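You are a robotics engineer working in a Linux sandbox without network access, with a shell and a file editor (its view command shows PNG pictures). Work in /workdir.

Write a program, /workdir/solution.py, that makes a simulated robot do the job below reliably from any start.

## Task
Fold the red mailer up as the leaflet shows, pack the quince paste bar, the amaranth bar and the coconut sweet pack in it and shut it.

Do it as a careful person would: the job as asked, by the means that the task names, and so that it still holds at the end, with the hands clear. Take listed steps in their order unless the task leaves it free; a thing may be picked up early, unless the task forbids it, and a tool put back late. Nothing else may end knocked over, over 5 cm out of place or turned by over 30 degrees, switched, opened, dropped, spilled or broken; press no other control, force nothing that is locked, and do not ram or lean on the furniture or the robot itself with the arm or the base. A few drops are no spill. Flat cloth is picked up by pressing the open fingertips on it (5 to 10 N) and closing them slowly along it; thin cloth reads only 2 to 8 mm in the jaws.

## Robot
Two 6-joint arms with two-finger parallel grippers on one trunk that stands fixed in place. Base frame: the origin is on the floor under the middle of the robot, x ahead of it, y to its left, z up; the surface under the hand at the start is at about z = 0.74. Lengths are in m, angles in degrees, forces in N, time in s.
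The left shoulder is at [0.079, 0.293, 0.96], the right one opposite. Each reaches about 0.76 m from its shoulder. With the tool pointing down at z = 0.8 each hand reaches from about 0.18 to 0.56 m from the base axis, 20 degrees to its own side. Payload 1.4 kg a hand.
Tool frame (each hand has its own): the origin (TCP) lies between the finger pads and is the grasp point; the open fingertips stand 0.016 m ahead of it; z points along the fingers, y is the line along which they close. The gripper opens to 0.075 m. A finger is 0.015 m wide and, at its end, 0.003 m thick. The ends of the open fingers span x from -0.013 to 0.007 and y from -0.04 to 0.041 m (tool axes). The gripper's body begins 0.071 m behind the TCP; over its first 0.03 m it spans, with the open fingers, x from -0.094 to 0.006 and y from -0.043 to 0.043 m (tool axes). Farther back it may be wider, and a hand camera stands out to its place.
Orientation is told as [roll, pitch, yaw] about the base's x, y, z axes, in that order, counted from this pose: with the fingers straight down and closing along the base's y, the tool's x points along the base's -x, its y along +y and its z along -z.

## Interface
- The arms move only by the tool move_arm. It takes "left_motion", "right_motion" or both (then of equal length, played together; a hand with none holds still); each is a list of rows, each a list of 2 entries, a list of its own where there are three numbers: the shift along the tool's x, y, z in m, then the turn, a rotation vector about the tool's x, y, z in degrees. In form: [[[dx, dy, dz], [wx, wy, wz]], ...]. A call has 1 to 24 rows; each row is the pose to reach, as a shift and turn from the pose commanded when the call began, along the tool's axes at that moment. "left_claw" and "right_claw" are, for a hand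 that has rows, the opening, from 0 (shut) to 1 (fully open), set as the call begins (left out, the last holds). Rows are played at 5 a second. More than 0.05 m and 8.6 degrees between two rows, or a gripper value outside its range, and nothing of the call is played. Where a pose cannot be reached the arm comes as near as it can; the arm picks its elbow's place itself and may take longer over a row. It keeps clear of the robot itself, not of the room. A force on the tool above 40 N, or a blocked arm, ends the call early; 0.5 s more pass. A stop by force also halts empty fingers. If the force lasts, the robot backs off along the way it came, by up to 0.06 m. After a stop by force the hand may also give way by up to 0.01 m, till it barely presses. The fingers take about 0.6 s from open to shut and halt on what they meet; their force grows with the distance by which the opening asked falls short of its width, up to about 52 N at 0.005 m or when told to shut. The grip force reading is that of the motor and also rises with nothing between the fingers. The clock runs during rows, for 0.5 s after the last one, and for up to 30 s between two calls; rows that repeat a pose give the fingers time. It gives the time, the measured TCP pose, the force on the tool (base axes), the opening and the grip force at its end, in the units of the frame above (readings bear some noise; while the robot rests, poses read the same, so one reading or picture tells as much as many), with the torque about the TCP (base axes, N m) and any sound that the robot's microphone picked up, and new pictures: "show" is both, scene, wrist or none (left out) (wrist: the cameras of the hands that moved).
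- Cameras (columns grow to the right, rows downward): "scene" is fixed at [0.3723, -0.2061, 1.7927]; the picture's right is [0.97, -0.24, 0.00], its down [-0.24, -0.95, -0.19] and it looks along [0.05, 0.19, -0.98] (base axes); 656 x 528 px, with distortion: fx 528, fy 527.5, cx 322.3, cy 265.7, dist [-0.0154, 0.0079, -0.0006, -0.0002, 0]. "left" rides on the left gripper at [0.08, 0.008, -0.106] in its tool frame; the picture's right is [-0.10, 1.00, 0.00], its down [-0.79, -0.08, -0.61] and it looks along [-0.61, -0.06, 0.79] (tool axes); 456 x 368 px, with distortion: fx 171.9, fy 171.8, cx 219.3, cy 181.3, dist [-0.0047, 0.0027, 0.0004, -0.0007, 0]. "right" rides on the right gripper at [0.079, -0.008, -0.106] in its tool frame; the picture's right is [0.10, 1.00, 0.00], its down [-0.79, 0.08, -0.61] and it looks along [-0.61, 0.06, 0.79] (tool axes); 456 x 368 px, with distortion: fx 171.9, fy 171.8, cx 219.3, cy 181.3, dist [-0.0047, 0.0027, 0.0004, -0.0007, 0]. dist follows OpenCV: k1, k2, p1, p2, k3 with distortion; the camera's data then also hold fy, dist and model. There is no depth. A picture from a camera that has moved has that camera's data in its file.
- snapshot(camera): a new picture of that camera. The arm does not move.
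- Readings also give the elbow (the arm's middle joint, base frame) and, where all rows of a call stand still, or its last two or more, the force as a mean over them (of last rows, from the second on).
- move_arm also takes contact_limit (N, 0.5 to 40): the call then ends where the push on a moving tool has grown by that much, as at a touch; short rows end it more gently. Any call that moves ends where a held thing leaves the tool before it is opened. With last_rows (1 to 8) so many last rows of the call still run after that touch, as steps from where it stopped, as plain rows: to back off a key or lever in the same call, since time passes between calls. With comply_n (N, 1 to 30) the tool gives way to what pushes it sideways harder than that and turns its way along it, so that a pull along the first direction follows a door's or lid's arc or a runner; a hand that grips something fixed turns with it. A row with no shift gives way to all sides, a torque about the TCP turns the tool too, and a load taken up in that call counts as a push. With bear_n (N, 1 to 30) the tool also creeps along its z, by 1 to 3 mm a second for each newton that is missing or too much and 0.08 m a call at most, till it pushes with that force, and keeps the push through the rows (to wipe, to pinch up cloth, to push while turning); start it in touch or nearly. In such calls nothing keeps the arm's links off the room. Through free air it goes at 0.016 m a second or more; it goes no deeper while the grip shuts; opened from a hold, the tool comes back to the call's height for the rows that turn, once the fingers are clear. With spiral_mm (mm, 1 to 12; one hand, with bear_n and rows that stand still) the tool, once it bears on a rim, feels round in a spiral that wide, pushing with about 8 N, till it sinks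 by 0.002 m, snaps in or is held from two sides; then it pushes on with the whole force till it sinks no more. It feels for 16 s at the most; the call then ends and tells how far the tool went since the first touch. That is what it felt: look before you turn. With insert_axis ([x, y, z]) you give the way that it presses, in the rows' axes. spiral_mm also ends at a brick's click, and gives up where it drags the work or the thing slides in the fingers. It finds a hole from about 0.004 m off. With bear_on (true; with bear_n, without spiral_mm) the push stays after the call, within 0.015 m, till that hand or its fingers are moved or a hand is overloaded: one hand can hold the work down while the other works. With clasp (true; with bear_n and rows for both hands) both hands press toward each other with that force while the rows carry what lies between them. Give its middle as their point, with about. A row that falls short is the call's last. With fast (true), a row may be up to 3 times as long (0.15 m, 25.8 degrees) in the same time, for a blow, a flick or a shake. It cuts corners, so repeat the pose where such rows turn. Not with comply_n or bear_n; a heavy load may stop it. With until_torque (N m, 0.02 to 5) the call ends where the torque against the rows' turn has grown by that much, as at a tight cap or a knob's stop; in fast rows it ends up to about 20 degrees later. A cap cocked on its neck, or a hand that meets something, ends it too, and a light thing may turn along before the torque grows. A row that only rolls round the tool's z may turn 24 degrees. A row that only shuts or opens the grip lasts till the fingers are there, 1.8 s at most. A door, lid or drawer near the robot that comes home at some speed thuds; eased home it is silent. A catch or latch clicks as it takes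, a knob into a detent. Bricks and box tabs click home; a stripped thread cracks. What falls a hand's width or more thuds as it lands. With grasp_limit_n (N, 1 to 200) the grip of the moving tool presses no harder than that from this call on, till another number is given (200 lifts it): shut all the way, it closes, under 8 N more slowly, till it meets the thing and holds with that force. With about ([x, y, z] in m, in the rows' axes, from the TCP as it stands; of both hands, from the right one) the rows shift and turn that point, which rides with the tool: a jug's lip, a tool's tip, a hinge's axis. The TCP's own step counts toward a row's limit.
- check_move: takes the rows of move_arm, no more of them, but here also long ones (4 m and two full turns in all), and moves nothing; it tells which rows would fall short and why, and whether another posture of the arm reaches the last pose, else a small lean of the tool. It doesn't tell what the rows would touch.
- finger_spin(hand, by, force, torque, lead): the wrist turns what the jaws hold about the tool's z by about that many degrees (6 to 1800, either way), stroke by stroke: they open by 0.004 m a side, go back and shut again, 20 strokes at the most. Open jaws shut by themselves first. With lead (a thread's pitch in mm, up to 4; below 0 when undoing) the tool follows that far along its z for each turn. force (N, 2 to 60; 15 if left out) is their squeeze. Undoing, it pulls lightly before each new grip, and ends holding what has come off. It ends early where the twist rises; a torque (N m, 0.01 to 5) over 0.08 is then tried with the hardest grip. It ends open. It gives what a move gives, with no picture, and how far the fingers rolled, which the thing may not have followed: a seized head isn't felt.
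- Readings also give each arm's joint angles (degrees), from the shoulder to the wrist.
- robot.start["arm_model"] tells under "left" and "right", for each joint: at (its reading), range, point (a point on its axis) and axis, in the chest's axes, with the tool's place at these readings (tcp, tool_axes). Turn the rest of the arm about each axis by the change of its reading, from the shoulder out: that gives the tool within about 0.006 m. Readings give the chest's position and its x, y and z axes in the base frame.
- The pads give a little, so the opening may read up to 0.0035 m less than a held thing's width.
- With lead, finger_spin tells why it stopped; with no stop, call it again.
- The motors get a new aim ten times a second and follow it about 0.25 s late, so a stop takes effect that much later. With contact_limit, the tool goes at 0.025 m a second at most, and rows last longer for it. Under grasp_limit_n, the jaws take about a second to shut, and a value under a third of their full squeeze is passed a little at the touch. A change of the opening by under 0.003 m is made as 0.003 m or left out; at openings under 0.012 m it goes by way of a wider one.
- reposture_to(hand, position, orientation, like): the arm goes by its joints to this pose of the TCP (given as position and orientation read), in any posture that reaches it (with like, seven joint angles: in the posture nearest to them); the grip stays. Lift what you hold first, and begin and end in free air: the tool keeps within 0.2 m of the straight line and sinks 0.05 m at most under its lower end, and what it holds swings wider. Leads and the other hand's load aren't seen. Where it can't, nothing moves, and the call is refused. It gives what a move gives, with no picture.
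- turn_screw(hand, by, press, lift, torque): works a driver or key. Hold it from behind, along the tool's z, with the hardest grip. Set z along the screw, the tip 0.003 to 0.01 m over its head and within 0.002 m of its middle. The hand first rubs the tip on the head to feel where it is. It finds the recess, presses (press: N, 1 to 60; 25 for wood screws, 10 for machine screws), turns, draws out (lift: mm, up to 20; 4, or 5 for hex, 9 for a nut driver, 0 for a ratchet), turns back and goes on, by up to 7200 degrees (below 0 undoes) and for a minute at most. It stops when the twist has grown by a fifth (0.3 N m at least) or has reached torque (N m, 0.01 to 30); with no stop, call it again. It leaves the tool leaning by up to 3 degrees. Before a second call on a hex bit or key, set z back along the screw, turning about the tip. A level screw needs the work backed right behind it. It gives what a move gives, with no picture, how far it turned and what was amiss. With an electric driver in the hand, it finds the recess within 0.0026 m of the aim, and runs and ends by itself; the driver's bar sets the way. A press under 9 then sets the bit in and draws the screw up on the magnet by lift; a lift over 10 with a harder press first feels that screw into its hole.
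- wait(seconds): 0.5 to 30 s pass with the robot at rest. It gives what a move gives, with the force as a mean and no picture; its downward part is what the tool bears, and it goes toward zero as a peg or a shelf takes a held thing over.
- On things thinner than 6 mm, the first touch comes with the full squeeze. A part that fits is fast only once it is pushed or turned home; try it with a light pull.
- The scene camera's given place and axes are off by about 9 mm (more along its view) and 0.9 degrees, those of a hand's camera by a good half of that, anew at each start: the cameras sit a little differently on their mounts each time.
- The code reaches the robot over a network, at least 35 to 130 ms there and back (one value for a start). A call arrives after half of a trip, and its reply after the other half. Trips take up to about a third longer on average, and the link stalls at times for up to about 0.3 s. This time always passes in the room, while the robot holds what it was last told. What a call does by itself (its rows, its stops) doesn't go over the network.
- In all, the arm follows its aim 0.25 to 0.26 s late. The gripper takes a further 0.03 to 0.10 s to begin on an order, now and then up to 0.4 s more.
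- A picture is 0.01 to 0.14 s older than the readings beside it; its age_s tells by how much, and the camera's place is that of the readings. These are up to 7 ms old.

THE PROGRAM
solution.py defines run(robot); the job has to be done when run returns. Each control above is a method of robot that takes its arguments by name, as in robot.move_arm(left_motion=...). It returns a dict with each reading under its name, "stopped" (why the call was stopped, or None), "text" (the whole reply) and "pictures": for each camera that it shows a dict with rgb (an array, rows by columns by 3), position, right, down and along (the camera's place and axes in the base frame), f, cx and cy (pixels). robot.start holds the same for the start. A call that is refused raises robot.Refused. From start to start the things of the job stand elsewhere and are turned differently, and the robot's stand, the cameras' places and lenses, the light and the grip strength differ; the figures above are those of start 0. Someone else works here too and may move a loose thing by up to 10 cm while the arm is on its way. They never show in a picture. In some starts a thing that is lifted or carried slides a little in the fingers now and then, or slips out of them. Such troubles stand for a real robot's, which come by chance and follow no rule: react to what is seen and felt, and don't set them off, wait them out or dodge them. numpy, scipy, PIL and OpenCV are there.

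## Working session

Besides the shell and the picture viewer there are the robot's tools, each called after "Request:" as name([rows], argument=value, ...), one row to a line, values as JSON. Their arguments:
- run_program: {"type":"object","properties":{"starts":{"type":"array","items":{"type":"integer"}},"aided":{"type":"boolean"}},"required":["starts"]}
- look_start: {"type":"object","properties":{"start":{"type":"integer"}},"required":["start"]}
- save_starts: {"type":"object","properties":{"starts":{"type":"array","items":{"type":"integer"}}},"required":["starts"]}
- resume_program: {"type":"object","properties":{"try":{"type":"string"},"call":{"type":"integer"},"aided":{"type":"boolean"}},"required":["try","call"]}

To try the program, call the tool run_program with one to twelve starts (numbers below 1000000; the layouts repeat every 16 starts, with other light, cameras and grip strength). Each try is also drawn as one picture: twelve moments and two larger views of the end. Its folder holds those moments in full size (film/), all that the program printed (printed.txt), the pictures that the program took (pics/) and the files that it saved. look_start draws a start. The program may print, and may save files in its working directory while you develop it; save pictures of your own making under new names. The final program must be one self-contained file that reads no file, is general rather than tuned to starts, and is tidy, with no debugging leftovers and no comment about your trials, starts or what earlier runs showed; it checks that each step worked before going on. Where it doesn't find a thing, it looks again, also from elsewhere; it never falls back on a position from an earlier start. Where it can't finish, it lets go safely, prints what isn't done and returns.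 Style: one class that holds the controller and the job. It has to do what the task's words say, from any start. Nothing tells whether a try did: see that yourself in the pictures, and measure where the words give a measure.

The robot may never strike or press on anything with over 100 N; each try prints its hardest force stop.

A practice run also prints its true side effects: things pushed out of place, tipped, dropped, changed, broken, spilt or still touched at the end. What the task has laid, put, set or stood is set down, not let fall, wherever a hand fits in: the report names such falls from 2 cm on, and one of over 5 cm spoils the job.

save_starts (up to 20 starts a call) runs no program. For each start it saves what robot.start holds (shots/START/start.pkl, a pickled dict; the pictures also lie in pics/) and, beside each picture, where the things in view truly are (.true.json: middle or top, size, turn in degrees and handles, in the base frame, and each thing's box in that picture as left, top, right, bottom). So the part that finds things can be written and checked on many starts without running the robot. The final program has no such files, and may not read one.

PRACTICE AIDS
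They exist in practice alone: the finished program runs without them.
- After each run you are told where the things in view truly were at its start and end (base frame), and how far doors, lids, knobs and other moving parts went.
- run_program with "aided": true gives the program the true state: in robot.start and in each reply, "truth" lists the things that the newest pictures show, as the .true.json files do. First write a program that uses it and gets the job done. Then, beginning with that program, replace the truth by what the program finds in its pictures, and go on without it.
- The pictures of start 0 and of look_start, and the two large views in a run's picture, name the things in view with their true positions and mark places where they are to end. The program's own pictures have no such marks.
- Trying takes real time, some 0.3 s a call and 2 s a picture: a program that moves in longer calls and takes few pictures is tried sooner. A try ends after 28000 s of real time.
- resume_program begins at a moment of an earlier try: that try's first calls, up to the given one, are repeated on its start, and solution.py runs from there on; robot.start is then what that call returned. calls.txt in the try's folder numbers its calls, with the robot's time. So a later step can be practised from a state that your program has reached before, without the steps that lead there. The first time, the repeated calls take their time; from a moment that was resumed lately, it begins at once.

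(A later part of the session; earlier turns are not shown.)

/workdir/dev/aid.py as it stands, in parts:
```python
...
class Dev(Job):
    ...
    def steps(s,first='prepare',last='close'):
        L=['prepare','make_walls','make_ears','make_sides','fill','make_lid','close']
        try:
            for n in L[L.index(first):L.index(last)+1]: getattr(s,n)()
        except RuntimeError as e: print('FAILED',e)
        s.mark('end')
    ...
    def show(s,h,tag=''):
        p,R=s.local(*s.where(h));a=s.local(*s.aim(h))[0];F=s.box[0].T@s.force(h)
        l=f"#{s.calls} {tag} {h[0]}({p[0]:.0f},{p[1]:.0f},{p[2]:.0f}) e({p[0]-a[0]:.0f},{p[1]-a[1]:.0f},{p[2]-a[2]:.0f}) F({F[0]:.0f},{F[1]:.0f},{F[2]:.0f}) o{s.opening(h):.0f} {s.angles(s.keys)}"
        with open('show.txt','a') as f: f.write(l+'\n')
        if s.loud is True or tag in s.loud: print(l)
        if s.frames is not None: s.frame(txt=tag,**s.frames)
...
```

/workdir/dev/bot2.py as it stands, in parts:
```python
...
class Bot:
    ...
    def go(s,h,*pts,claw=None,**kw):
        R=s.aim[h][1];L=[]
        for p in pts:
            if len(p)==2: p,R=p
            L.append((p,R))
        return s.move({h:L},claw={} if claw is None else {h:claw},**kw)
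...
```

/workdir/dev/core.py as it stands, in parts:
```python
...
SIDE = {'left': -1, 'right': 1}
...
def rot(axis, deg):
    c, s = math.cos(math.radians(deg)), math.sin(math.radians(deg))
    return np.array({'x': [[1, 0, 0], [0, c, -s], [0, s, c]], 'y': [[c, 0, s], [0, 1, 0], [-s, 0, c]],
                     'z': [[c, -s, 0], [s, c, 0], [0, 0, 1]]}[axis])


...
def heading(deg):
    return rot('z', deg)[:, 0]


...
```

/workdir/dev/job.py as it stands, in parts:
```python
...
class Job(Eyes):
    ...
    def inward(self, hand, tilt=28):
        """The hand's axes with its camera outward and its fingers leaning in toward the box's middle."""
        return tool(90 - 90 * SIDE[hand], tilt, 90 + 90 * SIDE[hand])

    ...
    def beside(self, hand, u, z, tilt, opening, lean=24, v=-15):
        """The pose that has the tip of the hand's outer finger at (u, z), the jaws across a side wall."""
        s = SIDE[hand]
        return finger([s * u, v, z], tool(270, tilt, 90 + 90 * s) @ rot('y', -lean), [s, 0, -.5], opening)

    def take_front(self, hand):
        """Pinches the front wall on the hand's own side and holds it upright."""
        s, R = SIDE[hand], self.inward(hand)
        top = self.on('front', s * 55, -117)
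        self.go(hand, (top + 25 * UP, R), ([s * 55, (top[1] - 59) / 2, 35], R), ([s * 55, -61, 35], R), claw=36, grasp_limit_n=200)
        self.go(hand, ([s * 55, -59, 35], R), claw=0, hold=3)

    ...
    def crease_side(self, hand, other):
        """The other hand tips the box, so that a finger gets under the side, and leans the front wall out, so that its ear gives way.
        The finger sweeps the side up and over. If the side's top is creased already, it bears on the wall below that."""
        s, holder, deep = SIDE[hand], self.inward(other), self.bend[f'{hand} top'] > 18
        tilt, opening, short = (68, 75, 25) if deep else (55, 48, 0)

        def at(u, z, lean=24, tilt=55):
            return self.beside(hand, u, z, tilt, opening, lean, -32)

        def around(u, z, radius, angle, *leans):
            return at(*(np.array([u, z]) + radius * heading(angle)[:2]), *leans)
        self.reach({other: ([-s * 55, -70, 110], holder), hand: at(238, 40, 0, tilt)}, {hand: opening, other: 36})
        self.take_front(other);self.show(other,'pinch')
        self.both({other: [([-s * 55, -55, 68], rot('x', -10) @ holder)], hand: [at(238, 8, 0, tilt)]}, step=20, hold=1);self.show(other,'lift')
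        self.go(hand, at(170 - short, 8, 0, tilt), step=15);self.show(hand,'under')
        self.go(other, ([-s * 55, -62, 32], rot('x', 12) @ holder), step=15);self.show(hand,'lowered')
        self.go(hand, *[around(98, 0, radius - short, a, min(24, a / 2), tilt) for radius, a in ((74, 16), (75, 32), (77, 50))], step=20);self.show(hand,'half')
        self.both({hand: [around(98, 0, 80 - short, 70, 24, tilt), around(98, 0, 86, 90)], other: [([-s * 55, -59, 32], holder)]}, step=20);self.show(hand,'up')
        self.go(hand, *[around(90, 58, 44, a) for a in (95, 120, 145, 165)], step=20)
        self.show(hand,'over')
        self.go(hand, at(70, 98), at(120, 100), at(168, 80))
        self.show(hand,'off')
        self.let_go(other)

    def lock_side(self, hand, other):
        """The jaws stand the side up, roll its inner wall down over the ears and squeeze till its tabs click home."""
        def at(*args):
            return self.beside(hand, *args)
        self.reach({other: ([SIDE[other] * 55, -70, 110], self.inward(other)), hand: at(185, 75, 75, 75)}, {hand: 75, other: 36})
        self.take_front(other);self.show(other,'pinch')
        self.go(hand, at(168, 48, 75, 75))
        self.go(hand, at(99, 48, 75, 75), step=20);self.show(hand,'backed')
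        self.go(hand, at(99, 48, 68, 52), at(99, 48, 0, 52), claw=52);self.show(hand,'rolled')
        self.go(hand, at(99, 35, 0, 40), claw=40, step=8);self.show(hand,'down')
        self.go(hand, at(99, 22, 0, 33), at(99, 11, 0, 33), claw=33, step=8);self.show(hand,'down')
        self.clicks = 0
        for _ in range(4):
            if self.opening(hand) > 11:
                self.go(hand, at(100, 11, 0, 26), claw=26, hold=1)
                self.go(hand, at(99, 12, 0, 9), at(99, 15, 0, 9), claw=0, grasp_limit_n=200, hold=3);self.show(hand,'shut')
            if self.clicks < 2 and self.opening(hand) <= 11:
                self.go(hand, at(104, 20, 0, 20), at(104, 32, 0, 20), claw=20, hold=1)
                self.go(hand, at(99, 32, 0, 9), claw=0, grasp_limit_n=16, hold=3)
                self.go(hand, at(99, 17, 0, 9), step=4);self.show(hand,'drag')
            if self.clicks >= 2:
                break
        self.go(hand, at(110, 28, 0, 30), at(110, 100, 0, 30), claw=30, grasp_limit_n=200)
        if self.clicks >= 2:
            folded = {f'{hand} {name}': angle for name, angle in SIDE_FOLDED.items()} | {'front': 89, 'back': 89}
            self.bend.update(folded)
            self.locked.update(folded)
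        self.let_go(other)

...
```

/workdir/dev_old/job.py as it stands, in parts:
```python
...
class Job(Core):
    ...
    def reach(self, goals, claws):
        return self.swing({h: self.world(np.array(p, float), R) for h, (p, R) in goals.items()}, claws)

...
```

```bash
cd /workdir; cat dev/control.py dev/eyes.py; cat dev/aid.py
```

```text
from sight import *


class Core:
    def __init__(self, robot):
        self.robot, self.troubles = robot, (RuntimeError, robot.Refused)
        self.offset = {h: np.zeros(6) for h in HANDS}
        self.stand = {h: np.zeros(3) for h in HANDS}
        self.rig, self.rig_weight, self.touches = np.zeros(36), np.diag(1 / RIG_SLACK), []
        self.gains = dict.fromkeys(CAMERAS, np.ones(3))
        self.box, self.bend = placed(0, 0, 0), dict.fromkeys(NAMES[1:], 0.)
        self.edge, self.station, self.facing, self.bare, self.sweets = 0., 400., -90., None, {}
        self.attempt, self.clicks, self.locked, self.views, self.packed, self.barred = 0, 0, set(), [], {}, []
        self.note(robot.start)
        self.sent = {h: self.reading(h) for h in HANDS}

    def note(self, reply):
        if 'left_position' in reply:
            self.state = reply
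        self.clicks += sum(line.count('click') for line in reply['text'].splitlines() if line.startswith('heard'))
        return reply

    def reading(self, hand):
        R = Rotation.from_euler('xyz', self.state[hand + '_orientation'], degrees=True).as_matrix() @ DOWN
        return np.array(self.state[hand + '_position']) * 1000 - TABLE * UP + R @ TIP, R

    def opening(self, hand):
        return self.state[hand + '_opening'] * 1000

    def force(self, hand):
        return np.array(self.state.get(hand + '_mean force', self.state[hand + '_ft_force']))

    def resync(self):
        """Pressing and stops shift the commanded pose. At rest in free air the readings tell where it lies."""
        for hand in HANDS:
            (p, R), (q, S) = self.reading(hand), self.sent[hand]
            if np.linalg.norm(p - q) > 2.5 or np.linalg.norm(unspin(R.T @ S)) > .8:
                self.sent[hand] = p, R

    def corrected(self, hand, pose):
        p, R = forward(hand, inverse(hand, *pose)[0] + self.offset[hand])
        return p + self.stand[hand], R

    def where(self, hand):
        return self.corrected(hand, self.reading(hand))

    def aim(self, hand):
        return self.corrected(hand, self.sent[hand])

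    def world(self, p, R):
        return self.box[0] @ p + self.box[1], self.box[0] @ R

    def local(self, p, R):
        return self.box[0].T @ (p - self.box[1]), self.box[0].T @ R

    def joints(self, hand, pose):
        """Joint readings that bring the hand to a true pose, and the room they leave."""
        q, room = inverse(hand, pose[0] - self.stand[hand], pose[1])
        q = q - self.offset[hand]
        stretch = min(room, 0) if (q + self.offset[hand] > LOW).all() and (q + self.offset[hand] < HIGH).all() else 0
        return q, min((q - LOW).min(), (HIGH - q).min(), q[2] - 26) + stretch

    def solve(self, hand, pose):
        """Joint readings for a pose, with the fingers leaning away from the shoulder where the reach calls for it."""
        p, R = pose
        axis = np.cross(R[:, 2], heading(bearing(hand, p - 180 * R[:, 2])[0]))
        for lean in range(26):
            q, room = self.joints(hand, (p, spin(lean * axis) @ R))
            if room > 1.5:
                return q
        raise RuntimeError(f'the {hand} hand cannot reach {p.round()}')

    def ease(self, rows, stride):
        """Puts in further rows wherever a hand would step farther than a row may."""
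        last, eased = {h: inverse(h, *self.sent[h])[0] for h in rows}, {h: [] for h in rows}
        for row in zip(*rows.values()):
            steps = [(forward(h, last[h]), forward(h, q)) for h, q in zip(rows, row)]
            size = max(max(np.linalg.norm(a[0] - b[0]) / 47.5, np.linalg.norm(unspin(a[1].T @ b[1])) / 8.4) for a, b in steps) / stride
            parts = 1 if size <= 1 else math.ceil(size * 1.25)
            for h, q in zip(rows, row):
                eased[h] += [last[h] + (q - last[h]) * (k + 1) / parts for k in range(parts)]
                last[h] = q
        return eased

    def play(self, rows, claws=None, again=3, **options):
        """Plays rows of joint readings, a list for each moving hand. Tells whether all of them ran."""
        rows = self.ease(rows, 2.9 if options.get('fast') else 1.)
        count = max(map(len, rows.values()))
        for first in range(0, count, 24):
            args, ends = dict(options), {}
            for hand, qs in rows.items():
                p0, R0 = self.sent[hand]
                poses = [forward(hand, q) for q in qs[first:first + 24]]
                args[hand + '_motion'] = [[(R0.T @ (p - R @ TIP - p0 + R0 @ TIP) / 1000).tolist(), unspin(R0.T @ R).tolist()]
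                                          for p, R in poses]
                ends[hand] = poses[-1]
                if claws and claws.get(hand) is not None:
                    args[hand + '_claw'] = min(1., claws[hand] / 75)
            reply = self.note(self.robot.move_arm(**args))
            if reply['stopped'] or 'out of reach' in reply['text']:
                waiting = {hand: [inverse(hand, *self.sent[hand])[0]] * count for hand in HANDS}
                self.sent.update({hand: self.reading(hand) for hand in (HANDS if reply['stopped'] else rows)})
                let_slip = re.search(r'row (\d+)[^\n]*left the tool', reply['text'])
                return bool(let_slip and again) and self.play(
                    {hand: qs[min(count, first + int(let_slip[1])) - 1:] for hand, qs in (waiting | rows).items()}, claws, again - 1, **options)
            self.sent.update(ends)
        return True

    def move(self, paths, step=30., turn=7.5, hold=0, claws=None, **options):
        """Takes each hand along straight lines through its poses (table frame), the hands keeping step."""
        legs = max(map(len, paths.values()))
        paths = {h: [self.aim(h)] + (list(P) + list(P[-1:]) * legs)[:legs] for h, P in paths.items()}
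        rows = {h: [] for h in paths}
        for i in range(legs):
            turns = {h: unspin(P[i + 1][1] @ P[i][1].T) for h, P in paths.items()}
            n = max(1, math.ceil(max(max(np.linalg.norm(P[i + 1][0] - P[i][0]) / step, np.linalg.norm(turns[h]) / turn)
                                     for h, P in paths.items()) - 1e-3))
            for h, P in paths.items():
                for k in np.arange(1, n + 1) / n:
                    rows[h].append(self.solve(h, (P[i][0] + k * (P[i + 1][0] - P[i][0]), spin(k * turns[h]) @ P[i][1])))
        return self.play({h: qs + qs[-1:] * hold for h, qs in rows.items()}, claws, **options)

    def both(self, paths, **options):
        """Moves hands together through poses given in the box's frame."""
        paths = {h: [self.world(np.array(p, float), R) for p, R in P] for h, P in paths.items()}
        if not self.move(paths, **options):
            self.insist({h: P[-1] for h, P in paths.items()})

    def insist(self, goals):
        for hand, (p, _) in goals.items():
            if np.linalg.norm(self.where(hand)[0] - p) > 25:
                raise RuntimeError(f'the {hand} hand was stopped on its way')

    def go(self, hand, *poses, claw=None, **options):
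        self.both({hand: poses}, claws={hand: claw}, **options)

    def grip(self, hand, width, limit=200, hold=2):
        return self.move({hand: [self.aim(hand)]}, hold=hold, claws={hand: width}, grasp_limit_n=limit)

    def shift(self, hand, by, **options):
        p, R = self.aim(hand)
        return self.move({hand: [(p + by, R)]}, **options)

    def swing(self, goals, claws=None, hold=0):
        """Takes hands to poses (table frame) by their joints, through free air."""
        ends = {h: (inverse(h, *self.sent[h])[0], self.solve(h, pose)) for h, pose in goals.items()}
        for n in range(1, 80):
            rows = {h: [a + (b - a) * k / n for k in range(n + 1)] for h, (a, b) in ends.items()}
            poses = [[forward(h, q) for q in qs] for h, qs in rows.items()]
            if all(np.linalg.norm(a[0] - b[0]) < 70 and np.linalg.norm(unspin(a[1].T @ b[1])) < 15
                   for P in poses for a, b in zip(P, P[1:])):
                break
        if not self.play({h: qs[1:] + qs[-1:] * hold for h, qs in rows.items()}, claws, fast=True, grasp_limit_n=200):
            self.insist(goals)

    def reach(self, goals, claws):
        self.swing({h: self.world(np.array(p, float), R) for h, (p, R) in goals.items()}, claws)

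    def dwell(self, seconds):
        self.note(self.robot.wait(seconds=seconds))
from control import *

CENTROID = np.array([0, 55., 0])
MIDDLE = np.array([400., 0, 0])
TOUR = (((270, -360, 190), 70), ((240, -130, 300), 70), ((250, -220, 190), -40), ((500, -200, 200), -10))


class Eyes(Core):
    def view(self, camera):
        view = make_view(self.note(self.robot.snapshot(camera=camera))['pictures'][camera], self.gains[camera])
        view.update(camera=camera, joints=camera in HANDS and inverse(camera, *self.reading(camera))[0])
        view['R'], view['t'] = camera_pose(self.rig, view)
        self.gains[camera] = view['gain']
        return view

    def peer(self, eye, target, twist=0., cameras=CAMERAS):
        """Opens the hands, takes the right one's camera to `eye` and the left one's opposite, and gives the pictures."""
        poses = {h: glance(np.multiply(eye, (1, SIDE[h], 1)), target[h] if isinstance(target, dict) else target, twist * SIDE[h])
                 for h in HANDS}
        self.swing(poses, dict.fromkeys(HANDS, 75), hold=2)
        self.resync()
        return [self.view(camera) for camera in cameras]

    def rest(self, cameras=CAMERAS):
        return self.peer((235, -365, 245), MIDDLE + 50 * UP, cameras=cameras)

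    def peer_aside(self, x=430):
        return self.peer((260, -330, 290), {h: (x, -SIDE[h] * 400, 0) for h in HANDS})

    def adjust(self, views=()):
        """Fits the errors of the arms and the cameras, and the flat blank's pose, to pictures of it and to touches.
        Tells whether most of the pictures agree."""
        def misfit(x):
            Rb, tb = placed(*x[36:])
            out = [self.rig_weight @ (x[:36] - self.rig), (x[36:] - figures(self.box)) / 100]
            for view, R, t, weight in seen:
                Rc, tc = camera_pose(x[:36], view)
                out.append(weight @ np.r_[Rb @ t + tb - tc, unspin(Rb @ R @ Rc.T)])
            for hand, q, opening, height in self.touches:
                p, R = true_pose(x, hand, q)
                out.append([p[2] - np.abs(R[2, :2]) @ (6.5, 3 + opening / 2) - height])
            return np.concatenate(out)
        x = np.r_[self.rig, figures(self.box)]
        for reaches in ((16, 12, 9, 6, 4, 3, 2.5), (6, 4, 3, 2.5, 2.5)):
            box, seen = placed(*x[36:]), []
            for view in views:
                view['R'], view['t'] = camera_pose(x[:36], view)
                if reaches[0] > 6:
                    aim_view(view, outlines(self.bend, box))
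                fit = fit_model([view], self.bend, box, [0] * 6, {}, [[25, 25, 25, 5, 5, 5]], reaches)
                if fit['found'].sum() > 30 and fit['found'].mean() > .6:
                    spread = fit['spread'][6:, 6:] * .2 + np.diag([.3] * 3 + [.01] * 3) * (view['camera'] != 'scene')
                    seen.append((view, box[0].T @ view['R'], box[0].T @ (view['t'] - box[1]), np.linalg.inv(np.linalg.cholesky(spread))))
            result = least_squares(misfit, x, loss='soft_l1', f_scale=1.5, x_scale=np.r_[RIG_SLACK, 5, 5, 1], ftol=1e-4, max_nfev=25)
            x = result.x
        errors = np.linalg.norm(result.fun[39:39 + 6 * len(seen)].reshape(-1, 6), axis=1);self.dbg=(errors,result.fun[39+6*len(seen):])
        agreed = (errors < 8).sum() >= .7 * len(views)
        if agreed:
            self.rig, self.box, self.touches = x[:36], placed(*x[36:]), []
            self.rig_weight = np.linalg.inv(np.linalg.cholesky(np.linalg.inv(result.jac.T @ result.jac)[:36, :36]))
            for hand in HANDS:
                self.offset[hand], self.stand[hand] = arm_errors(self.rig, hand)[:2]
        for view in views:
            view['R'], view['t'] = camera_pose(self.rig, view)
        return agreed

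    def touched(self, hand, height):
        """Notes that a fingertip now rests on something this high."""
        self.touches.append((hand, inverse(hand, *self.reading(hand))[0], self.opening(hand), height))

    def centroid(self):
        return self.box[0] @ CENTROID + self.box[1]

    def calibrate(self):
        """Finds the flat blank and looks at it from all round, to learn where the hands and cameras truly are."""
        for _ in range(3):
            views = self.rest()
            self.box = placed(*find_blank(views)[0])
            for eye, twist in TOUR:
                views += self.peer(eye, (self.centroid() + MIDDLE) / 2, twist, HANDS)
            if self.adjust(views):
                return views
        raise RuntimeError('the flat mailer was not found')

    def spot(self, views, name, near=None):
        """Notes where the pictures show a sweet on the table, near a place if one is given. Tells whether they do."""
        area = (CELL_X > self.edge) & (CELL_X < self.edge + 470)
        if near is not None:
            area &= np.hypot(CELL_X - near[0], CELL_Y - near[1]) < 130
        self.sweets[name] = find_sweet(views, name, area)
        return self.sweets[name] is not None

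    def seek(self, name):
        """Looks round the table for a sweet."""
        for look in (self.peer_aside, self.rest, lambda: self.peer((400, -200, 260), MIDDLE + (150, 0, 0)), lambda: self.peer_aside(300)):
            if self.spot(look(), name):
                return
        raise RuntimeError(f'the {name} was not found')

    def boxed(self, name):
        """Where the last pictures show a sweet in the box, as (u, v, its turn from lying along v), or None."""
        x, y, yaw = figures(self.box)
        found = find_sweet([through_opening(view, self.bend, self.box) for view in self.views], name,
                           np.hypot(CELL_X - x, CELL_Y - y) < 85, boxed=True)
        return None if found is None else (*self.local(found * (1, 1, 0), np.eye(3))[0][:2], wrap(2 * (found[2] - yaw - 90)) / 2)

    def look(self, **expected):
        """Finds the box's pose and the angles of its creases, of which those named may have been turned as given."""
        self.views = self.peer((330, -305, 110), self.box[1] + 60 * UP, cameras=HANDS) if expected.get('lid', 0) > 60 else []
        self.views += self.rest() + self.peer((260, -120, 360), MIDDLE + 50 * UP, 90, HANDS)
        self.rest(())
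        if not self.judge(self.views, expected):
            raise RuntimeError('the mailer was not recognised')

    def judge(self, views, expected):
        """Fits the model to pictures from several first guesses and keeps the best fit. Tells whether it is a good one."""
        expected = {name: angle for name, angle in expected.items() if name not in self.locked}
        slacks = {name: 10 if name in expected else 4 for name, angle in self.bend.items()
                  if (abs(angle) > 3 or name in expected) and name not in self.locked}
        free = [name for name in expected if not any(part in name for part in ('top', 'inner'))]
        hoped = dict(self.bend, **expected)

        def fitted(angles, box):
            fit = fit_model([dict(view) for view in views], angles, box, [10, 10, 0, 0, 0, 4], slacks, [[.7] * 3 + [.15] * 3] * len(views))
            return dict(fit, score=silhouette(views, fit['angles'], fit['box']) + 4 * fit['support'])
        fits = [fitted(hoped, self.box)] + [fitted(*rough_fit(views, angles, self.box, free)) for angles in (hoped, self.bend)]
        best = max(fits, key=lambda fit: fit['score']);self.fits=fits
        if best['found'].mean() < .7:
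            x, y, yaw = figures(self.box)
            places = [placed(x + dx, y + dy, yaw + turn) for dx in range(-120, 121, 30) for dy in range(-120, 121, 30) for turn in (-30, 0, 30)]
            for angles in (hoped, self.bend):
                fits.append(fitted(*rough_fit(views, angles, max(places, key=lambda box: silhouette(views, angles, box)), free)))
            best = max(fits, key=lambda fit: fit['score'])
        self.fit=best
        if best['found'].mean() < .55:
            return False
        self.bend, self.box = best['angles'], best['box']
        return True
"""dev helper: logging against the truth, checkpoints"""
from job import *
import geo,pickle,os,glob,time
from bot2 import SHORT
from bot3 import PIV
np.set_printoptions(precision=1,suppress=True,linewidth=200)
LONGN={'F':'front','B':'back','L':'lid','T':'tuck'}
for h in HANDS:
    for k,n in (('fe','front ear'),('be','back ear'),('o','outer'),('t','top'),('i','inner'),('w','wing')): LONGN[h[0]+k]=h+' '+n
SHORTN={v:k for k,v in LONGN.items()}
def longA(A): return {LONGN[k]:a for k,a in A.items()}
def draw(view,frames,sc=2,reach=3):
    im=cv2.resize(np.clip(view['image']*1.3,0,255).astype(np.uint8)[...,::-1],None,fx=sc,fy=sc,interpolation=cv2.INTER_CUBIC)
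    P,panel,n,off,sky=match_edges(view,frames,reach)
    for a,o,k in zip(project(view,P),off,sky): cv2.circle(im,tuple(np.clip((a+.5)*sc-.5,-9e3,9e3).round().astype(int)),1,((0,255,0) if k else (255,255,0)) if abs(o)<1.5 else (255,0,255),-1)
    return im
def stream(fn):
    with open(fn,'rb') as f:
        while f.peek(1): yield pickle.load(f)
KEEP=('offset','stand','rig','rig_weight','touches','gains','box','bend','edge','station','bare','sweets','sent','truth','gauge','facing','locked','packed')
class Dev(Job):
    facing=-90.;truth=None;locked=set();views=();gauge=np.zeros(3);loud=();keys=None;cheat=False;frames=None
    def __init__(s,robot):
        s.n=int(os.getcwd().split('start')[-1]);s.base=0
        if robot.start['t']>0:
            s.packed={};s.barred=[];s.robot=robot;s.troubles=(RuntimeError,robot.Refused);s.clicks=0;s.note(robot.start);now=np.r_[s.state['left_position'],s.state['right_position']];best=(9e9,)
            for fn in sorted(glob.glob(f'/workdir/runs/*start{s.n}/ckpt.pkl')):
                for t,x,c,d in stream(fn):
                    e=np.abs(x-now).max()*1000+abs(s.state['t']-t)
                    if e<=best[0]: best=(e,c,d)
            new=s.truth;vars(s).update(best[2]);s.truth.update(new);s.calls=s.moved=best[1];print('resumed',round(best[0],1),best[1])
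        else: Job.__init__(s,robot)
    def mark(s,tag):
        with open('ckpt.pkl','ab') as f: pickle.dump((s.state['t'],np.r_[s.state['left_position'],s.state['right_position']],s.moved,{k:getattr(s,k) for k in KEEP if hasattr(s,k)}),f)
        print(f"== {tag} @{s.moved} t={s.state['t']:.0f}")
    def note(s,r):
        if s.truth is None: s.truth={};s.calls=-1;s.ims=[];s.now={};s.pend=[]
        s.calls+=1
        new={t['name'].replace('red mailer ',''):t for t in r.get('truth') or []};s.truth.update(new)
        s.now=new if 'left_position' in r else {**s.now,**new}
        if 'left_position' in r: s.moved=s.calls
        for l in r['text'].split('\n'):
            if not l.startswith(('left_','right_','chest','t:','taken','left joints','right joints','stops so','pictures')) and l.strip() and 'rows ran' not in l: print('   >#',s.calls,l[:130])
        for c,p in (r.get('pictures') or {}).items(): s.raw=p
        return super().note(r)
    def play(s,rows,*a,**k):
        want={h:qs[-1] for h,qs in rows.items()};ok=super().play(rows,*a,**k)
        import traceback;st=[f for f in traceback.extract_stack() if f.filename.endswith(('job.py','eyes.py'))]
        l=f"  {s.calls} {st[-1].name if st else ''}:{st[-1].lineno if st else ''} "+' '.join(f"{h[0]} e{(s.box[0].T@(s.reading(h)[0]-forward(h,q)[0])).round().astype(int)} dq{(inverse(h,*s.reading(h))[0]-q).round(1)} F{(s.box[0].T@s.force(h)).round().astype(int)}" for h,q in want.items())
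        with open('moves.txt','a') as f: f.write(l+'\n')
        if 'moves' in (() if s.loud is True else s.loud): print(l)
        return ok
    def resync(s):
        o=dict(s.sent);super().resync()
        for h in HANDS:
            if o[h] is not s.sent[h]: open('moves.txt','a').write(f"resync {h} {(s.sent[h][0]-o[h][0]).round(1)}\n")
    def view(s,camera):
        v=super().view(camera)
        with open('views.pkl','ab') as f: pickle.dump(dict(id=s.calls,cam=camera,pic=s.raw,joints=v['joints'],gain=s.gains[camera],rig=s.rig,A=longA(s.A()),box=s.true_box(),sweets={n:s.truth.get(n) for n in SWEETS}),f)
        v['id']=s.calls;return v
    def A(s): return {k:0. for k in SHORT.values()}|{SHORT[n]:t['now'] for n,t in s.truth.items() if n in SHORT}
    def true_box(s):
        A=s.A();T=geo.frames(A);X=[];Y=[]
        for n,t in s.now.items():
            if SHORT.get(n) in PIV:
                k=SHORT[n];R,tt=T[geo.PAN[k][0]];X.append(R@[*PIV[k],1.5]+tt);Y.append(t['pivot'])
            elif n=='red mailer': X.append([0,0,1.5]);Y.append(t['centre'])
        if len(X)<4: return s.box
        X=np.array(X);Y=np.array(Y)*1000-[0,0,739.7]
        U,_,V=np.linalg.svd((Y-Y.mean(0)).T@(X-X.mean(0)));R=U@np.diag([1,1,np.linalg.det(U@V)])@V
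        return R,Y.mean(0)-R@X.mean(0)
    def adjust(s,views=()):
        t0=time.process_time();ok=super().adjust(views);d=np.array(figures(s.box))-figures(s.true_box());d[2]=wrap(d[2])
        if ok: s.gauge=d
        print('adjust',ok,len(s.dbg[0]),'/',len(views),'worst',np.sort(s.dbg[0])[-2:],'touch',s.dbg[1],'gauge',d,'%.0fs'%(time.process_time()-t0));return ok
    def box_error(s):
        d=np.array(figures(s.box))-figures(s.true_box())-s.gauge;d[2]=wrap(d[2]);return d
    def compare(s,what):
        if not s.truth: return
        if what=='flat': print('flat',np.array(figures(s.box)).round(),'err',s.box_error().round());return
        t=s.truth.get(what);e=s.sweets.get(what)
        if t is None or e is None: print(what[:3],e,'truth',t and t['centre']);return
        d=np.array(e)-[*(np.array(t['centre'][:2])*1000),t['yaw']+90]-s.gauge;d[2]=wrap(2*d[2])/2
        if np.abs(d).max()>5 or 'sweets' in s.loud: print(what[:3],np.round(e),'err',d.round())
    def judge(s,views,expected):
        with open('looks.pkl','ab') as f: pickle.dump(dict(ids=[v['id'] for v in views],bend=s.bend,box=s.box,expected=expected,gauge=s.gauge,locked=set(s.locked)),f)
        t0=time.process_time();ok=super().judge(views,expected);fit=s.fit
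        if not s.truth: print('look',' '.join(f"{SHORTN[k]}={s.bend[k]:.0f}" for k in expected),np.array(figures(s.box)).round());return ok
        A=longA(s.A());d=s.box_error()
        print('look',' '.join(f"{SHORTN[k]}={a:.0f}"+(f"({s.bend[k]:.0f})" if abs(s.bend[k]-a)>2.5 else '') for k,a in A.items() if k in expected or abs(s.bend[k]-a)>6),
              np.array(figures(s.true_box())).round(),'err',d.round(),'%.2f %.0fs'%(fit['found'].mean(),time.process_time()-t0))
        if s.cheat and (np.abs(d).max()>5 or any(abs(s.bend[k]-a)>12 for k,a in A.items() if k not in s.locked)): print('CHEAT');s.bend=A;s.box=placed(*(figures(s.true_box())+s.gauge));ok=True
        return ok
    def achieve(s,what,done,step,*a,**k):
        def marked(): s.mark(what);step()
        return super().achieve(what,done,marked,*a,**k)
    def steps(s,first='prepare',last='close'):
        L=['prepare','make_walls','make_ears','make_sides','fill','make_lid','close']
        try:
            for n in L[L.index(first):L.index(last)+1]: getattr(s,n)()
        except RuntimeError as e: print('FAILED',e)
        s.mark('end')
    def angles(s,keys=None):
        o=' '.join(f"{k}={a:.0f}" for k,a in sorted(s.A().items()) if (k in keys if keys else abs(a)>0.9))
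        R,t=s.true_box();t,R=s.local(t+[*s.gauge[:2],0],rot('z',s.gauge[2])@R);w=unspin(R)
        return o+f" |{t[0]:.0f},{t[1]:.0f},{t[2]:.0f} r{w[0]:.0f},{w[1]:.0f},{w[2]:.0f}"
    def show(s,h,tag=''):
        p,R=s.local(*s.where(h));a=s.local(*s.aim(h))[0];F=s.box[0].T@s.force(h)
        l=f"#{s.calls} {tag} {h[0]}({p[0]:.0f},{p[1]:.0f},{p[2]:.0f}) e({p[0]-a[0]:.0f},{p[1]-a[1]:.0f},{p[2]-a[2]:.0f}) F({F[0]:.0f},{F[1]:.0f},{F[2]:.0f}) o{s.opening(h):.0f} {s.angles(s.keys)}"
        with open('show.txt','a') as f: f.write(l+'\n')
        if s.loud is True or tag in s.loud: print(l)
        if s.frames is not None: s.frame(txt=tag,**s.frames)
    def frame(s,txt='',**k):
        hs=[(h,*s.local(*s.where(h)),s.opening(h)) for h in HANDS];t,R=s.local(*s.true_box()[::-1])
        s.ims.append(geo.view(s.A(),hs,box=(R,t),txt=txt,**k));geo.sheet(s.ims,'views.png',4)
    def inside(s):
        o=''
        if not s.truth: return o
        for n in SWEETS:
            t=s.truth[n];R,tt=s.true_box();p=R.T@(np.array(t['centre'])*1000-TABLE*UP-tt);o+=f"{n[:3]} {p[0]:.0f},{p[1]:.0f},{p[2]:.0f} y{wrap(2*(t['yaw']-figures((R,tt))[2]))/2:.0f} t{t['tilt']} | "
        return o

def quiet(robot,first=None,last='close',**k):
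    import contextlib,collections,traceback,sys
    with open('log.txt','w',buffering=1) as f,contextlib.redirect_stdout(f):
        try:
            b=Dev(robot);vars(b).update(k)
            if first: b.steps(first,last)
            else: b.work();b.mark('end')
        except Exception: traceback.print_exc(file=f)
    L=open('log.txt').read().split('\n');C=collections.Counter(l[3:].split(' @')[0] for l in L if l.startswith('=='))
    print('retries',{k:n for k,n in C.items() if n>1})
    for l in L:
        if l.startswith(('While','Stopped','FAILED','The mailer','Traceback','   >#')) and 'click' not in l and 'as was asked' not in l and 'held thing' not in l or 'Error' in l: print(l[:125])
    if b.truth: print(b.angles(('L','T','lw','rw','li','ri')),b.inside())
```

```bash
cd /workdir; ls runs | tail -25; cat runs/105*/printed.txt | cut -c1-170 | head -70; cat runs/104*/printed.txt | cut -c1-170 | head -40
```

```text
098_start39
098_start40
098_start41
098_start42
098_start43
098_start45
098_start46
099_start39
100_start39
100_start41
100_start47
100_start49
100_start52
100_start53
100_start54
100_start55
100_start56
100_start60
100_start61
100_start62
101_start60
102_start60
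103_start60
104_start41
105_start41
resumed 0.3 251
== crease the right side @251 t=373
#256 under r(132,-31,42) e(1,1,-0) F(0,1,-1) o75 B=85 F=83 li=-0 lo=0 lt=0 rbe=72 rfe=70 ri=-0 ro=4 rt=37 |-1,-2,18 r-17,-0,0
#257 lowered r(132,-31,42) e(1,1,-0) F(1,1,-1) o75 B=85 F=78 li=-0 lo=0 lt=0 rbe=72 rfe=70 ri=-0 ro=13 rt=37 |-1,4,1 r-0,0,-0
#258 half r(121,-29,69) e(3,3,-5) F(1,2,-5) o75 B=85 F=78 li=-0 lo=1 lt=0 rbe=76 rfe=74 ri=-0 ro=44 rt=37 |1,7,2 r-0,-1,-0
#259 up r(78,-31,116) e(1,1,-1) F(0,4,-2) o75 B=79 F=89 li=-0 lo=1 lt=0 rbe=85 rfe=88 ri=2 ro=73 rt=48 |0,7,1 r0,-0,0
#260 over r(26,-32,103) e(-0,-0,3) F(1,-1,2) o75 B=79 F=89 li=-0 lo=1 lt=0 rbe=89 rfe=89 ri=11 ro=85 rt=76 |0,7,1 r0,-0,0
look ro=39(36) rt=40(52) ri=1(-6) [407.   5. -86.] err [ 1. -0.  0.] 0.85 1s
== lock the right side @270 t=398
#275 backed r(89,-14,93) e(0,1,9) F(3,-0,5) o74 B=79 F=88 li=-0 lo=0 lt=0 rbe=114 rfe=87 ri=6 ro=62 rt=101 |-2,5,1 r-0,0,1
   ># 277 stopped in row 2 (right hand): the force on the tool passed its limit at 42 N (the readings are from after the stop); the commande
While trying to lock the right side: the right hand was stopped on its way.
look ro=44(50) rt=51(21) ri=2(30) [414.   7. -85.] err [ 1.  0. -0.] 0.86 1s
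== lock the right side @289 t=423
#294 backed r(90,-14,95) e(1,1,10) F(3,-0,8) o75 B=85 F=89 li=-0 lo=0 lt=0 rbe=104 rfe=89 ri=3 ro=79 rt=96 |1,0,1 r0,0,0
   ># 296 stopped in row 2 (right hand): the force on the tool passed its limit at 49 N (the readings are from after the stop); the commande
While trying to lock the right side: the right hand was stopped on its way.
look ro=49(51) rt=53(24) ri=2(31) [416.   5. -86.] err [1. 0. 0.] 0.89 1s
== lock the right side @308 t=449
#313 backed r(89,-15,93) e(-0,-0,9) F(4,-1,8) o74 B=87 F=89 li=-0 lo=0 lt=0 rbe=90 rfe=90 ri=1 ro=90 rt=56 |-1,2,1 r-0,0,0
   ># 315 stopped in row 2 (right hand): the force on the tool passed its limit at 46 N (the readings are from after the stop); the commande
While trying to lock the right side: the right hand was stopped on its way.
look ro=50 rt=54(29) ri=1(28) [420.   9. -85.] err [1. 0. 0.] 0.90 1s
== lock the right side @327 t=474
#332 backed r(89,-14,96) e(-0,1,12) F(1,0,6) o74 B=85 F=89 li=-0 lo=0 lt=0 rbe=89 rfe=89 ri=1 ro=88 rt=65 |1,-0,0 r0,0,-0
   ># 334 stopped in row 2 (right hand): the force on the tool passed its limit at 44 N (the readings are from after the stop); the commande
While trying to lock the right side: the right hand was stopped on its way.
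look ro=50 rt=55(31) ri=2(26) [421.   9. -85.] err [1. 0. 0.] 0.91 1s
FAILED could not lock the right side
== end @346 t=500
resumed 0.2 224
== crease the right side @224 t=336
#229 under r(160,-32,27) e(3,-0,-1) F(1,2,-2) o48 B=87 F=86 li=-0 lo=0 lt=0 rbe=72 rfe=70 ri=3 ro=7 rt=4 |-10,-2,17 r-14,1,1
#230 lowered r(159,-33,26) e(3,-1,-1) F(2,3,-3) o48 B=86 F=78 li=-0 lo=0 lt=0 rbe=72 rfe=70 ri=5 ro=11 rt=6 |-4,6,1 r-0,0,0
#231 half r(136,-31,77) e(3,1,-1) F(2,2,-3) o48 B=86 F=78 li=-0 lo=0 lt=0 rbe=77 rfe=75 ri=4 ro=45 rt=6 |-1,7,1 r-0,-0,-0
#232 up r(87,-32,105) e(3,-0,-1) F(1,3,-2) o48 B=79 F=88 li=-0 lo=0 lt=0 rbe=88 rfe=89 ri=4 ro=86 rt=5 |-1,7,1 r-0,-0,-0
#233 over r(35,-31,92) e(1,1,2) F(2,-0,4) o48 B=81 F=88 li=-0 lo=0 lt=0 rbe=94 rfe=90 ri=13 ro=90 rt=67 |-2,7,1 r-0,-0,-0
look ro=43(39) rt=31(45) ri=1(-5) [399.  -1. -89.] err [ 2. -0.  0.] 0.81 1s
== lock the right side @243 t=360
#248 backed r(88,-14,88) e(-2,1,3) F(6,-0,4) o75 B=81 F=89 li=-0 lo=0 lt=0 rbe=92 rfe=90 ri=1 ro=90 rt=31 |-2,-1,0 r0,0,1
#253 shut r(91,-15,15) e(-3,-0,-0) F(-2,2,-3) o9 B=84 F=89 li=-0 lo=0 lt=0 rbe=90 rfe=90 ri=110 ro=90 rt=70 |-2,-1,1 r0,-0,0
   ># 262 heard: click, click
look ro=90 rt=80 ri=99 [400.   1. -89.] err [ 1. -1.  0.] 0.87 1s
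== crease the left side @272 t=400
#277 under l(-159,-33,26) e(-3,-1,-2) F(-2,4,-3) o48 B=88 F=89 li=3 lo=6 lt=3 rbe=90 rfe=90 ri=99 ro=90 rt=80 |7,-7,20 r-11,-1,-1
#278 lowered l(-159,-34,26) e(-2,-2,-2) F(-1,2,-2) o48 B=88 F=89 li=5 lo=10 lt=5 rbe=90 rfe=90 ri=99 ro=90 rt=80 |2,3,12 r11,0,-1
#279 half l(-138,-31,75) e(-4,1,-4) F(-3,2,-3) o48 B=86 F=86 li=3 lo=42 lt=4 rbe=90 rfe=90 ri=99 ro=90 rt=80 |1,4,9 r8,1,-1
#280 up l(-85,-32,103) e(-1,0,-2) F(-1,0,-2) o48 B=88 F=89 li=3 lo=90 lt=4 rbe=90 rfe=90 ri=99 ro=90 rt=80 |0,4,1 r0,0,-0
#281 over l(-35,-30,90) e(-1,2,1) F(-3,-2,3) o47 B=88 F=89 li=11 lo=90 lt=74 rbe=90 rfe=90 ri=99 ro=90 rt=80 |1,4,1 r0,0,-0
look lfe=85(73) lo=44 lt=35(42) li=1(-3) [405.  -0. -89.] err [ 1. -0.  0.] 0.86 1s
== lock the left side @291 t=424
#296 backed l(-90,-12,84) e(-0,3,0) F(-6,-0,4) o74 B=88 F=89 li=1 lo=90 lt=34 rbe=90 rfe=90 ri=99 ro=90 rt=80 |3,-0,0 r0,0,-1
#301 shut l(-94,-15,15) e(1,-0,-0) F(1,1,-2) o9 B=88 F=90 li=108 lo=90 lt=72 rbe=90 rfe=90 ri=99 ro=90 rt=80 |1,-1,1 r0,0,-1
   ># 307 heard: click, click
look lo=90 lt=82 li=97(100) [406.  -1. -90.] err [1. 0. 0.] 0.79 1s
== end @317 t=460
```

```bash
cd /workdir; python - <<'E'
s=open('dev/job.py').read()
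old=s[s.index("        self.reach({other: ([SIDE[other] * 55, -70, 110], self.inward(other)), hand: at(185, 75, 75, 75)}"):s.index("        self.go(hand, at(99, 35, 0, 40), claw=40")]
new='''        self.reach({other: ([SIDE[other] * 55, -70, 110], self.inward(other)), hand: at(200, 60, 75, 52)}, {hand: 52, other: 36})
        self.take_front(other);self.show(other,'pinch')
        self.go(hand, *[at(u, z, 75, 52) for u, z in ((195, 27), (150, 27), (125, 34))], step=20);self.show(hand,'half')
        self.go(hand, at(108, 43, 75, 52), at(99, 47, 75, 52), step=20);self.show(hand,'backed')
        self.go(hand, at(99, 48, 68, 52), at(99, 48, 0, 52));self.show(hand,'rolled')
'''
s=s.replace(old,new)
s=s.replace("""        self.go(other, ([-s * 55, -62, 32], rot('x', 12) @ holder), step=15);self.show(hand,'lowered')""",
"""        self.go(other, ([-s * 55, -59 - lean / 4, 32], rot('x', lean) @ holder), step=15);self.show(hand,'lowered')""")
s=s.replace("""        tilt, opening, short = (68, 75, 25) if deep else (55, 48, 0)
""","""        (tilt, opening, short), lean = (68, 75, 25) if deep else (55, 48, 0), 0 if 'front' in self.locked else 12
""")
s=s.replace("""        def at(u, z, lean=24, tilt=55):
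            return self.beside(hand, u, z, tilt, opening, lean, -32)

        def around(u, z, radius, angle, *leans):
            return at(*(np.array([u, z]) + radius * heading(angle)[:2]), *leans)
""","""        def at(u, z, skew=24, tilt=55):
            return self.beside(hand, u, z, tilt, opening, skew, -32)

        def around(u, z, radius, angle, *leans):
            return at(*(np.array([u, z]) + radius * heading(angle)[:2]), *leans)
""")
open('dev/job.py','w').write(s)
E
cat > solution.py <<'E'
import sys
sys.path.insert(0,'/workdir/dev')
from aid import *
def run(robot):
    b=Dev(robot);b.keys=('F','B','ro','rt','ri','rfe','rbe','lo','lt','li');b.loud=('half','backed','rolled','shut');b.steps('make_sides','make_sides')
E
```

```text
(no output)
```

Request:
resume_program(try="105_start41", call=270, aided=true)

```text
start 41: the program ran to its end; ended at 587 s after 135 calls; force stops 0; side effects: none; picture: runs/106_start41/film.png
truly, at the start (base frame, m): red mailer middle [0.428, 0.205, 0.741], turned -58.0 degrees; quince paste bar middle [0.291, 0.439, 0.75], turned -42.0 degrees; red mailer inside top [0.431, 0.207, 0.743], turned -58.0 degrees; amaranth bar middle [0.466, 0.524, 0.749], turned 162.0 degrees; coconut sweet pack middle [0.379, -0.205, 0.749], turned 129.0 degrees; red mailer left front ear middle [0.29, 0.262, 0.741], turned to -0.0 degrees (shut 90.0, open 0.0); red mailer left inner wall middle [0.326, 0.367, 0.741], turned to 0.0 degrees (shut 90.0, open 0.0); red mailer left wall top middle [0.343, 0.34, 0.741], turned to 0.0 degrees (shut 90.0, open 0.0); red mailer left outer wall middle [0.36, 0.313, 0.741], turned to -0.0 degrees (shut 90.0, open 0.0); red mailer right front ear middle [0.418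, 0.056, 0.741], turned to -0.0 degrees (shut 90.0, open 0.0); red mailer front wall middle [0.353, 0.158, 0.741], turned to 0.0 degrees (shut 90.0, open 0.0); red mailer left back ear middle [0.437, 0.353, 0.741], turned to 0.0 degrees (shut 90.0, open 0.0); red mailer right outer wall middle [0.495, 0.096, 0.741], turned to -0.0 degrees (shut 90.0, open 0.0); red mailer right wall top middle [0.512, 0.069, 0.741], turned to 0.0 degrees (shut 90.0, open 0.0); red mailer back wall middle [0.502, 0.251, 0.741], turned to -0.0 degrees (shut 90.0, open 0.0); red mailer right inner wall middle [0.529, 0.042, 0.741], turned to 0.0 degrees (shut 90.0, open 0.0)
truly, at the end (base frame, m): red mailer middle [0.412, 0.006, 0.741], turned -86.0 degrees; quince paste bar middle [0.291, 0.439, 0.75], turned -42.0 degrees; red mailer inside top [0.416, 0.006, 0.743], turned -86.0 degrees; amaranth bar middle [0.466, 0.524, 0.749], turned 162.0 degrees; coconut sweet pack middle [0.427, -0.38, 0.749], turned 89.0 degrees; red mailer left front ear middle [0.366, 0.105, 0.773], turned to 73.0 degrees (shut 90.0, open 0.0); red mailer left lid wing middle [0.484, 0.119, 0.856], turned to 0.1 degrees (shut 90.0, open 0.0); red mailer left inner wall middle [0.4, 0.197, 0.742], turned to -0.0 degrees (shut 90.0, open 0.0); red mailer right inner wall middle [0.421, -0.135, 0.776], turned to 32.3 degrees (shut 90.0, open 0.0); red mailer right front ear middle [0.379, -0.101, 0.773], turned to 69.8 degrees (shut 90.0, open 0.0); red mailer left wall top middle [0.402, 0.165, 0.742], turned to 0.0 degrees (shut 90.0, open 0.0); red mailer left outer wall middle [0.404, 0.133, 0.742], turned to 0.3 degrees (shut 90.0, open 0.0); red mailer right wall top middle [0.422, -0.15, 0.749],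 turned to 86.1 degrees (shut 90.0, open 0.0); red mailer right lid wing middle [0.498, -0.098, 0.856], turned to 0.7 degrees (shut 90.0, open 0.0); red mailer left back ear middle [0.441, 0.11, 0.77], turned to 74.0 degrees (shut 90.0, open 0.0); red mailer right outer wall middle [0.42, -0.122, 0.743], turned to 3.5 degrees (shut 90.0, open 0.0)
truly, parts that move: red mailer left front ear turns from 90 (shut) to 0 (open) degrees: -0 at the start, -0 to 73.4 on the way, 73 at the end; red mailer left inner wall turns from 90 (shut) to 0 (open) degrees: 0 at the start, 0 to 0 on the way, -0 at the end; red mailer left wall top turns from 90 (shut) to 0 (open) degrees: 0 at the start, 0 to 0 on the way, 0 at the end; red mailer left outer wall turns from 90 (shut) to 0 (open) degrees: -0 at the start, -0 to 2.3 on the way, 0.3 at the end; red mailer right front ear turns from 90 (shut) to 0 (open) degrees: -0 at the start, -0 to 106.2 on the way, 69.8 at the end; red mailer front wall turns from 90 (shut) to 0 (open) degrees: 0 at the start, 0 to 92.3 on the way, 79 at the end; red mailer left back ear turns from 90 (shut) to 0 (open) degrees: 0 at the start, 0 to 74.3 on the way, 74 at the end; red mailer right outer wall turns from 90 (shut) to 0 (open) degrees: -0 at the start, -10.4 to 87 on the way, 3.5 at the end
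 F(4,-2,6) o52 B=81 F=88 li=-0 lo=0 lt=0 rbe=78 rfe=82 ri=5 ro=34 rt=111 |-8,8,0 r0,0,2
#293 shut r(100,-9,21) e(5,6,6) F(-3,-2,14) o26 B=81 F=88 li=-0 lo=1 lt=0 rbe=88 rfe=87 ri=-4 ro=-6 rt=160 |-7,7,3 r1,-1,2
#295 shut r(97,-7,22) e(3,8,7) F(-5,-2,13) o21 B=81 F=88 li=-0 lo=2 lt=0 rbe=90 rfe=90 ri=3 ro=-9 rt=159 |-6,7,4 r1,-2,2
#297 shut r(96,-7,22) e(1,8,7) F(-5,-3,16) o18 B=81 F=88 li=-0 lo=2 lt=0 rbe=91 rfe=90 ri=4 ro=-9 rt=159 |-6,7,4 r1,-2,1
#299 shut r(95,-6,24) e(1,9,9) F(-4,-4,17) o16 B=81 F=88 li=-0 lo=2 lt=0 rbe=91 rfe=90 ri=6 ro=-10 rt=158 |-5,7,4 r1,-2,1
look B=81(91) ro=12 rt=94(62) ri=2(37) [405.   2. -89.] err [ 1. -0. -0.] 0.86 1s
== lock the right side @309 t=450
#313 half r(120,-11,59) e(2,4,0) F(5,1,0) o52 B=88 F=89 li=-0 lo=0 lt=0 rbe=72 rfe=70 ri=2 ro=12 rt=124 |-6,5,0 r0,0,1
#314 backed r(93,-10,77) e(1,5,5) F(4,1,0) o52 B=88 F=89 li=-0 lo=0 lt=0 rbe=100 rfe=101 ri=2 ro=25 rt=124 |-7,5,0 r0,0,2
#315 rolled r(75,-13,50) e(2,2,2) F(2,-3,2) o52 B=88 F=89 li=-0 lo=0 lt=0 rbe=85 rfe=85 ri=3 ro=13 rt=129 |-7,5,0 r0,0,2
#319 shut r(89,-10,18) e(-5,5,3) F(-3,0,2) o2 B=88 F=88 li=-0 lo=0 lt=0 rbe=91 rfe=91 ri=72 ro=0 rt=102 |-4,9,1 r-0,0,0
look ro=4 rt=87(75) ri=33(47) [410.   4. -88.] err [ 1. -0.  0.] 0.85 1s
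== lock the right side @341 t=495
#345 half r(122,-15,60) e(4,-0,0) F(1,1,-2) o52 B=87 F=90 li=-0 lo=0 lt=0 rbe=79 rfe=78 ri=34 ro=9 rt=102 |-0,-4,0 r0,0,-0
#346 backed r(96,-16,71) e(4,-1,-1) F(1,2,-3) o52 B=87 F=90 li=-0 lo=0 lt=0 rbe=86 rfe=86 ri=36 ro=12 rt=104 |-0,-4,0 r0,-0,-0
#347 rolled r(76,-16,47) e(3,-1,-1) F(3,-4,0) o52 B=87 F=90 li=-0 lo=0 lt=0 rbe=72 rfe=79 ri=36 ro=4 rt=95 |-0,-4,1 r-0,-0,-0
#351 shut r(96,-15,13) e(2,-0,-2) F(-2,1,-3) o2 B=87 F=90 li=-0 lo=1 lt=0 rbe=72 rfe=89 ri=36 ro=3 rt=94 |3,-4,2 r-0,-1,-0
look ro=4(-0) rt=85(76) ri=32(44) [409.   4. -87.] err [2. 0. 0.] 0.86 1s
== lock the right side @373 t=541
#377 half r(119,-12,60) e(1,3,1) F(1,0,3) o52 B=87 F=90 li=-0 lo=0 lt=0 rbe=80 rfe=79 ri=34 ro=9 rt=102 |-3,1,1 r0,0,1
#378 backed r(94,-14,73) e(2,1,1) F(-0,1,-3) o52 B=87 F=90 li=-0 lo=0 lt=0 rbe=85 rfe=85 ri=36 ro=12 rt=103 |-3,1,1 r0,0,1
#379 rolled r(74,-13,49) e(1,2,1) F(-2,2,0) o52 B=87 F=89 li=-0 lo=0 lt=0 rbe=80 rfe=80 ri=38 ro=4 rt=105 |-3,2,1 r-0,0,1
#383 shut r(94,-12,13) e(-0,3,-2) F(-3,3,-2) o2 B=87 F=89 li=-0 lo=1 lt=0 rbe=72 rfe=89 ri=36 ro=4 rt=94 |0,1,2 r-0,-1,0
look ro=4 rt=86(74) ri=32(47) [412.   6. -86.] err [ 1. -0.  0.] 0.87 1s
FAILED could not lock the right side
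== end @405 t=587
```

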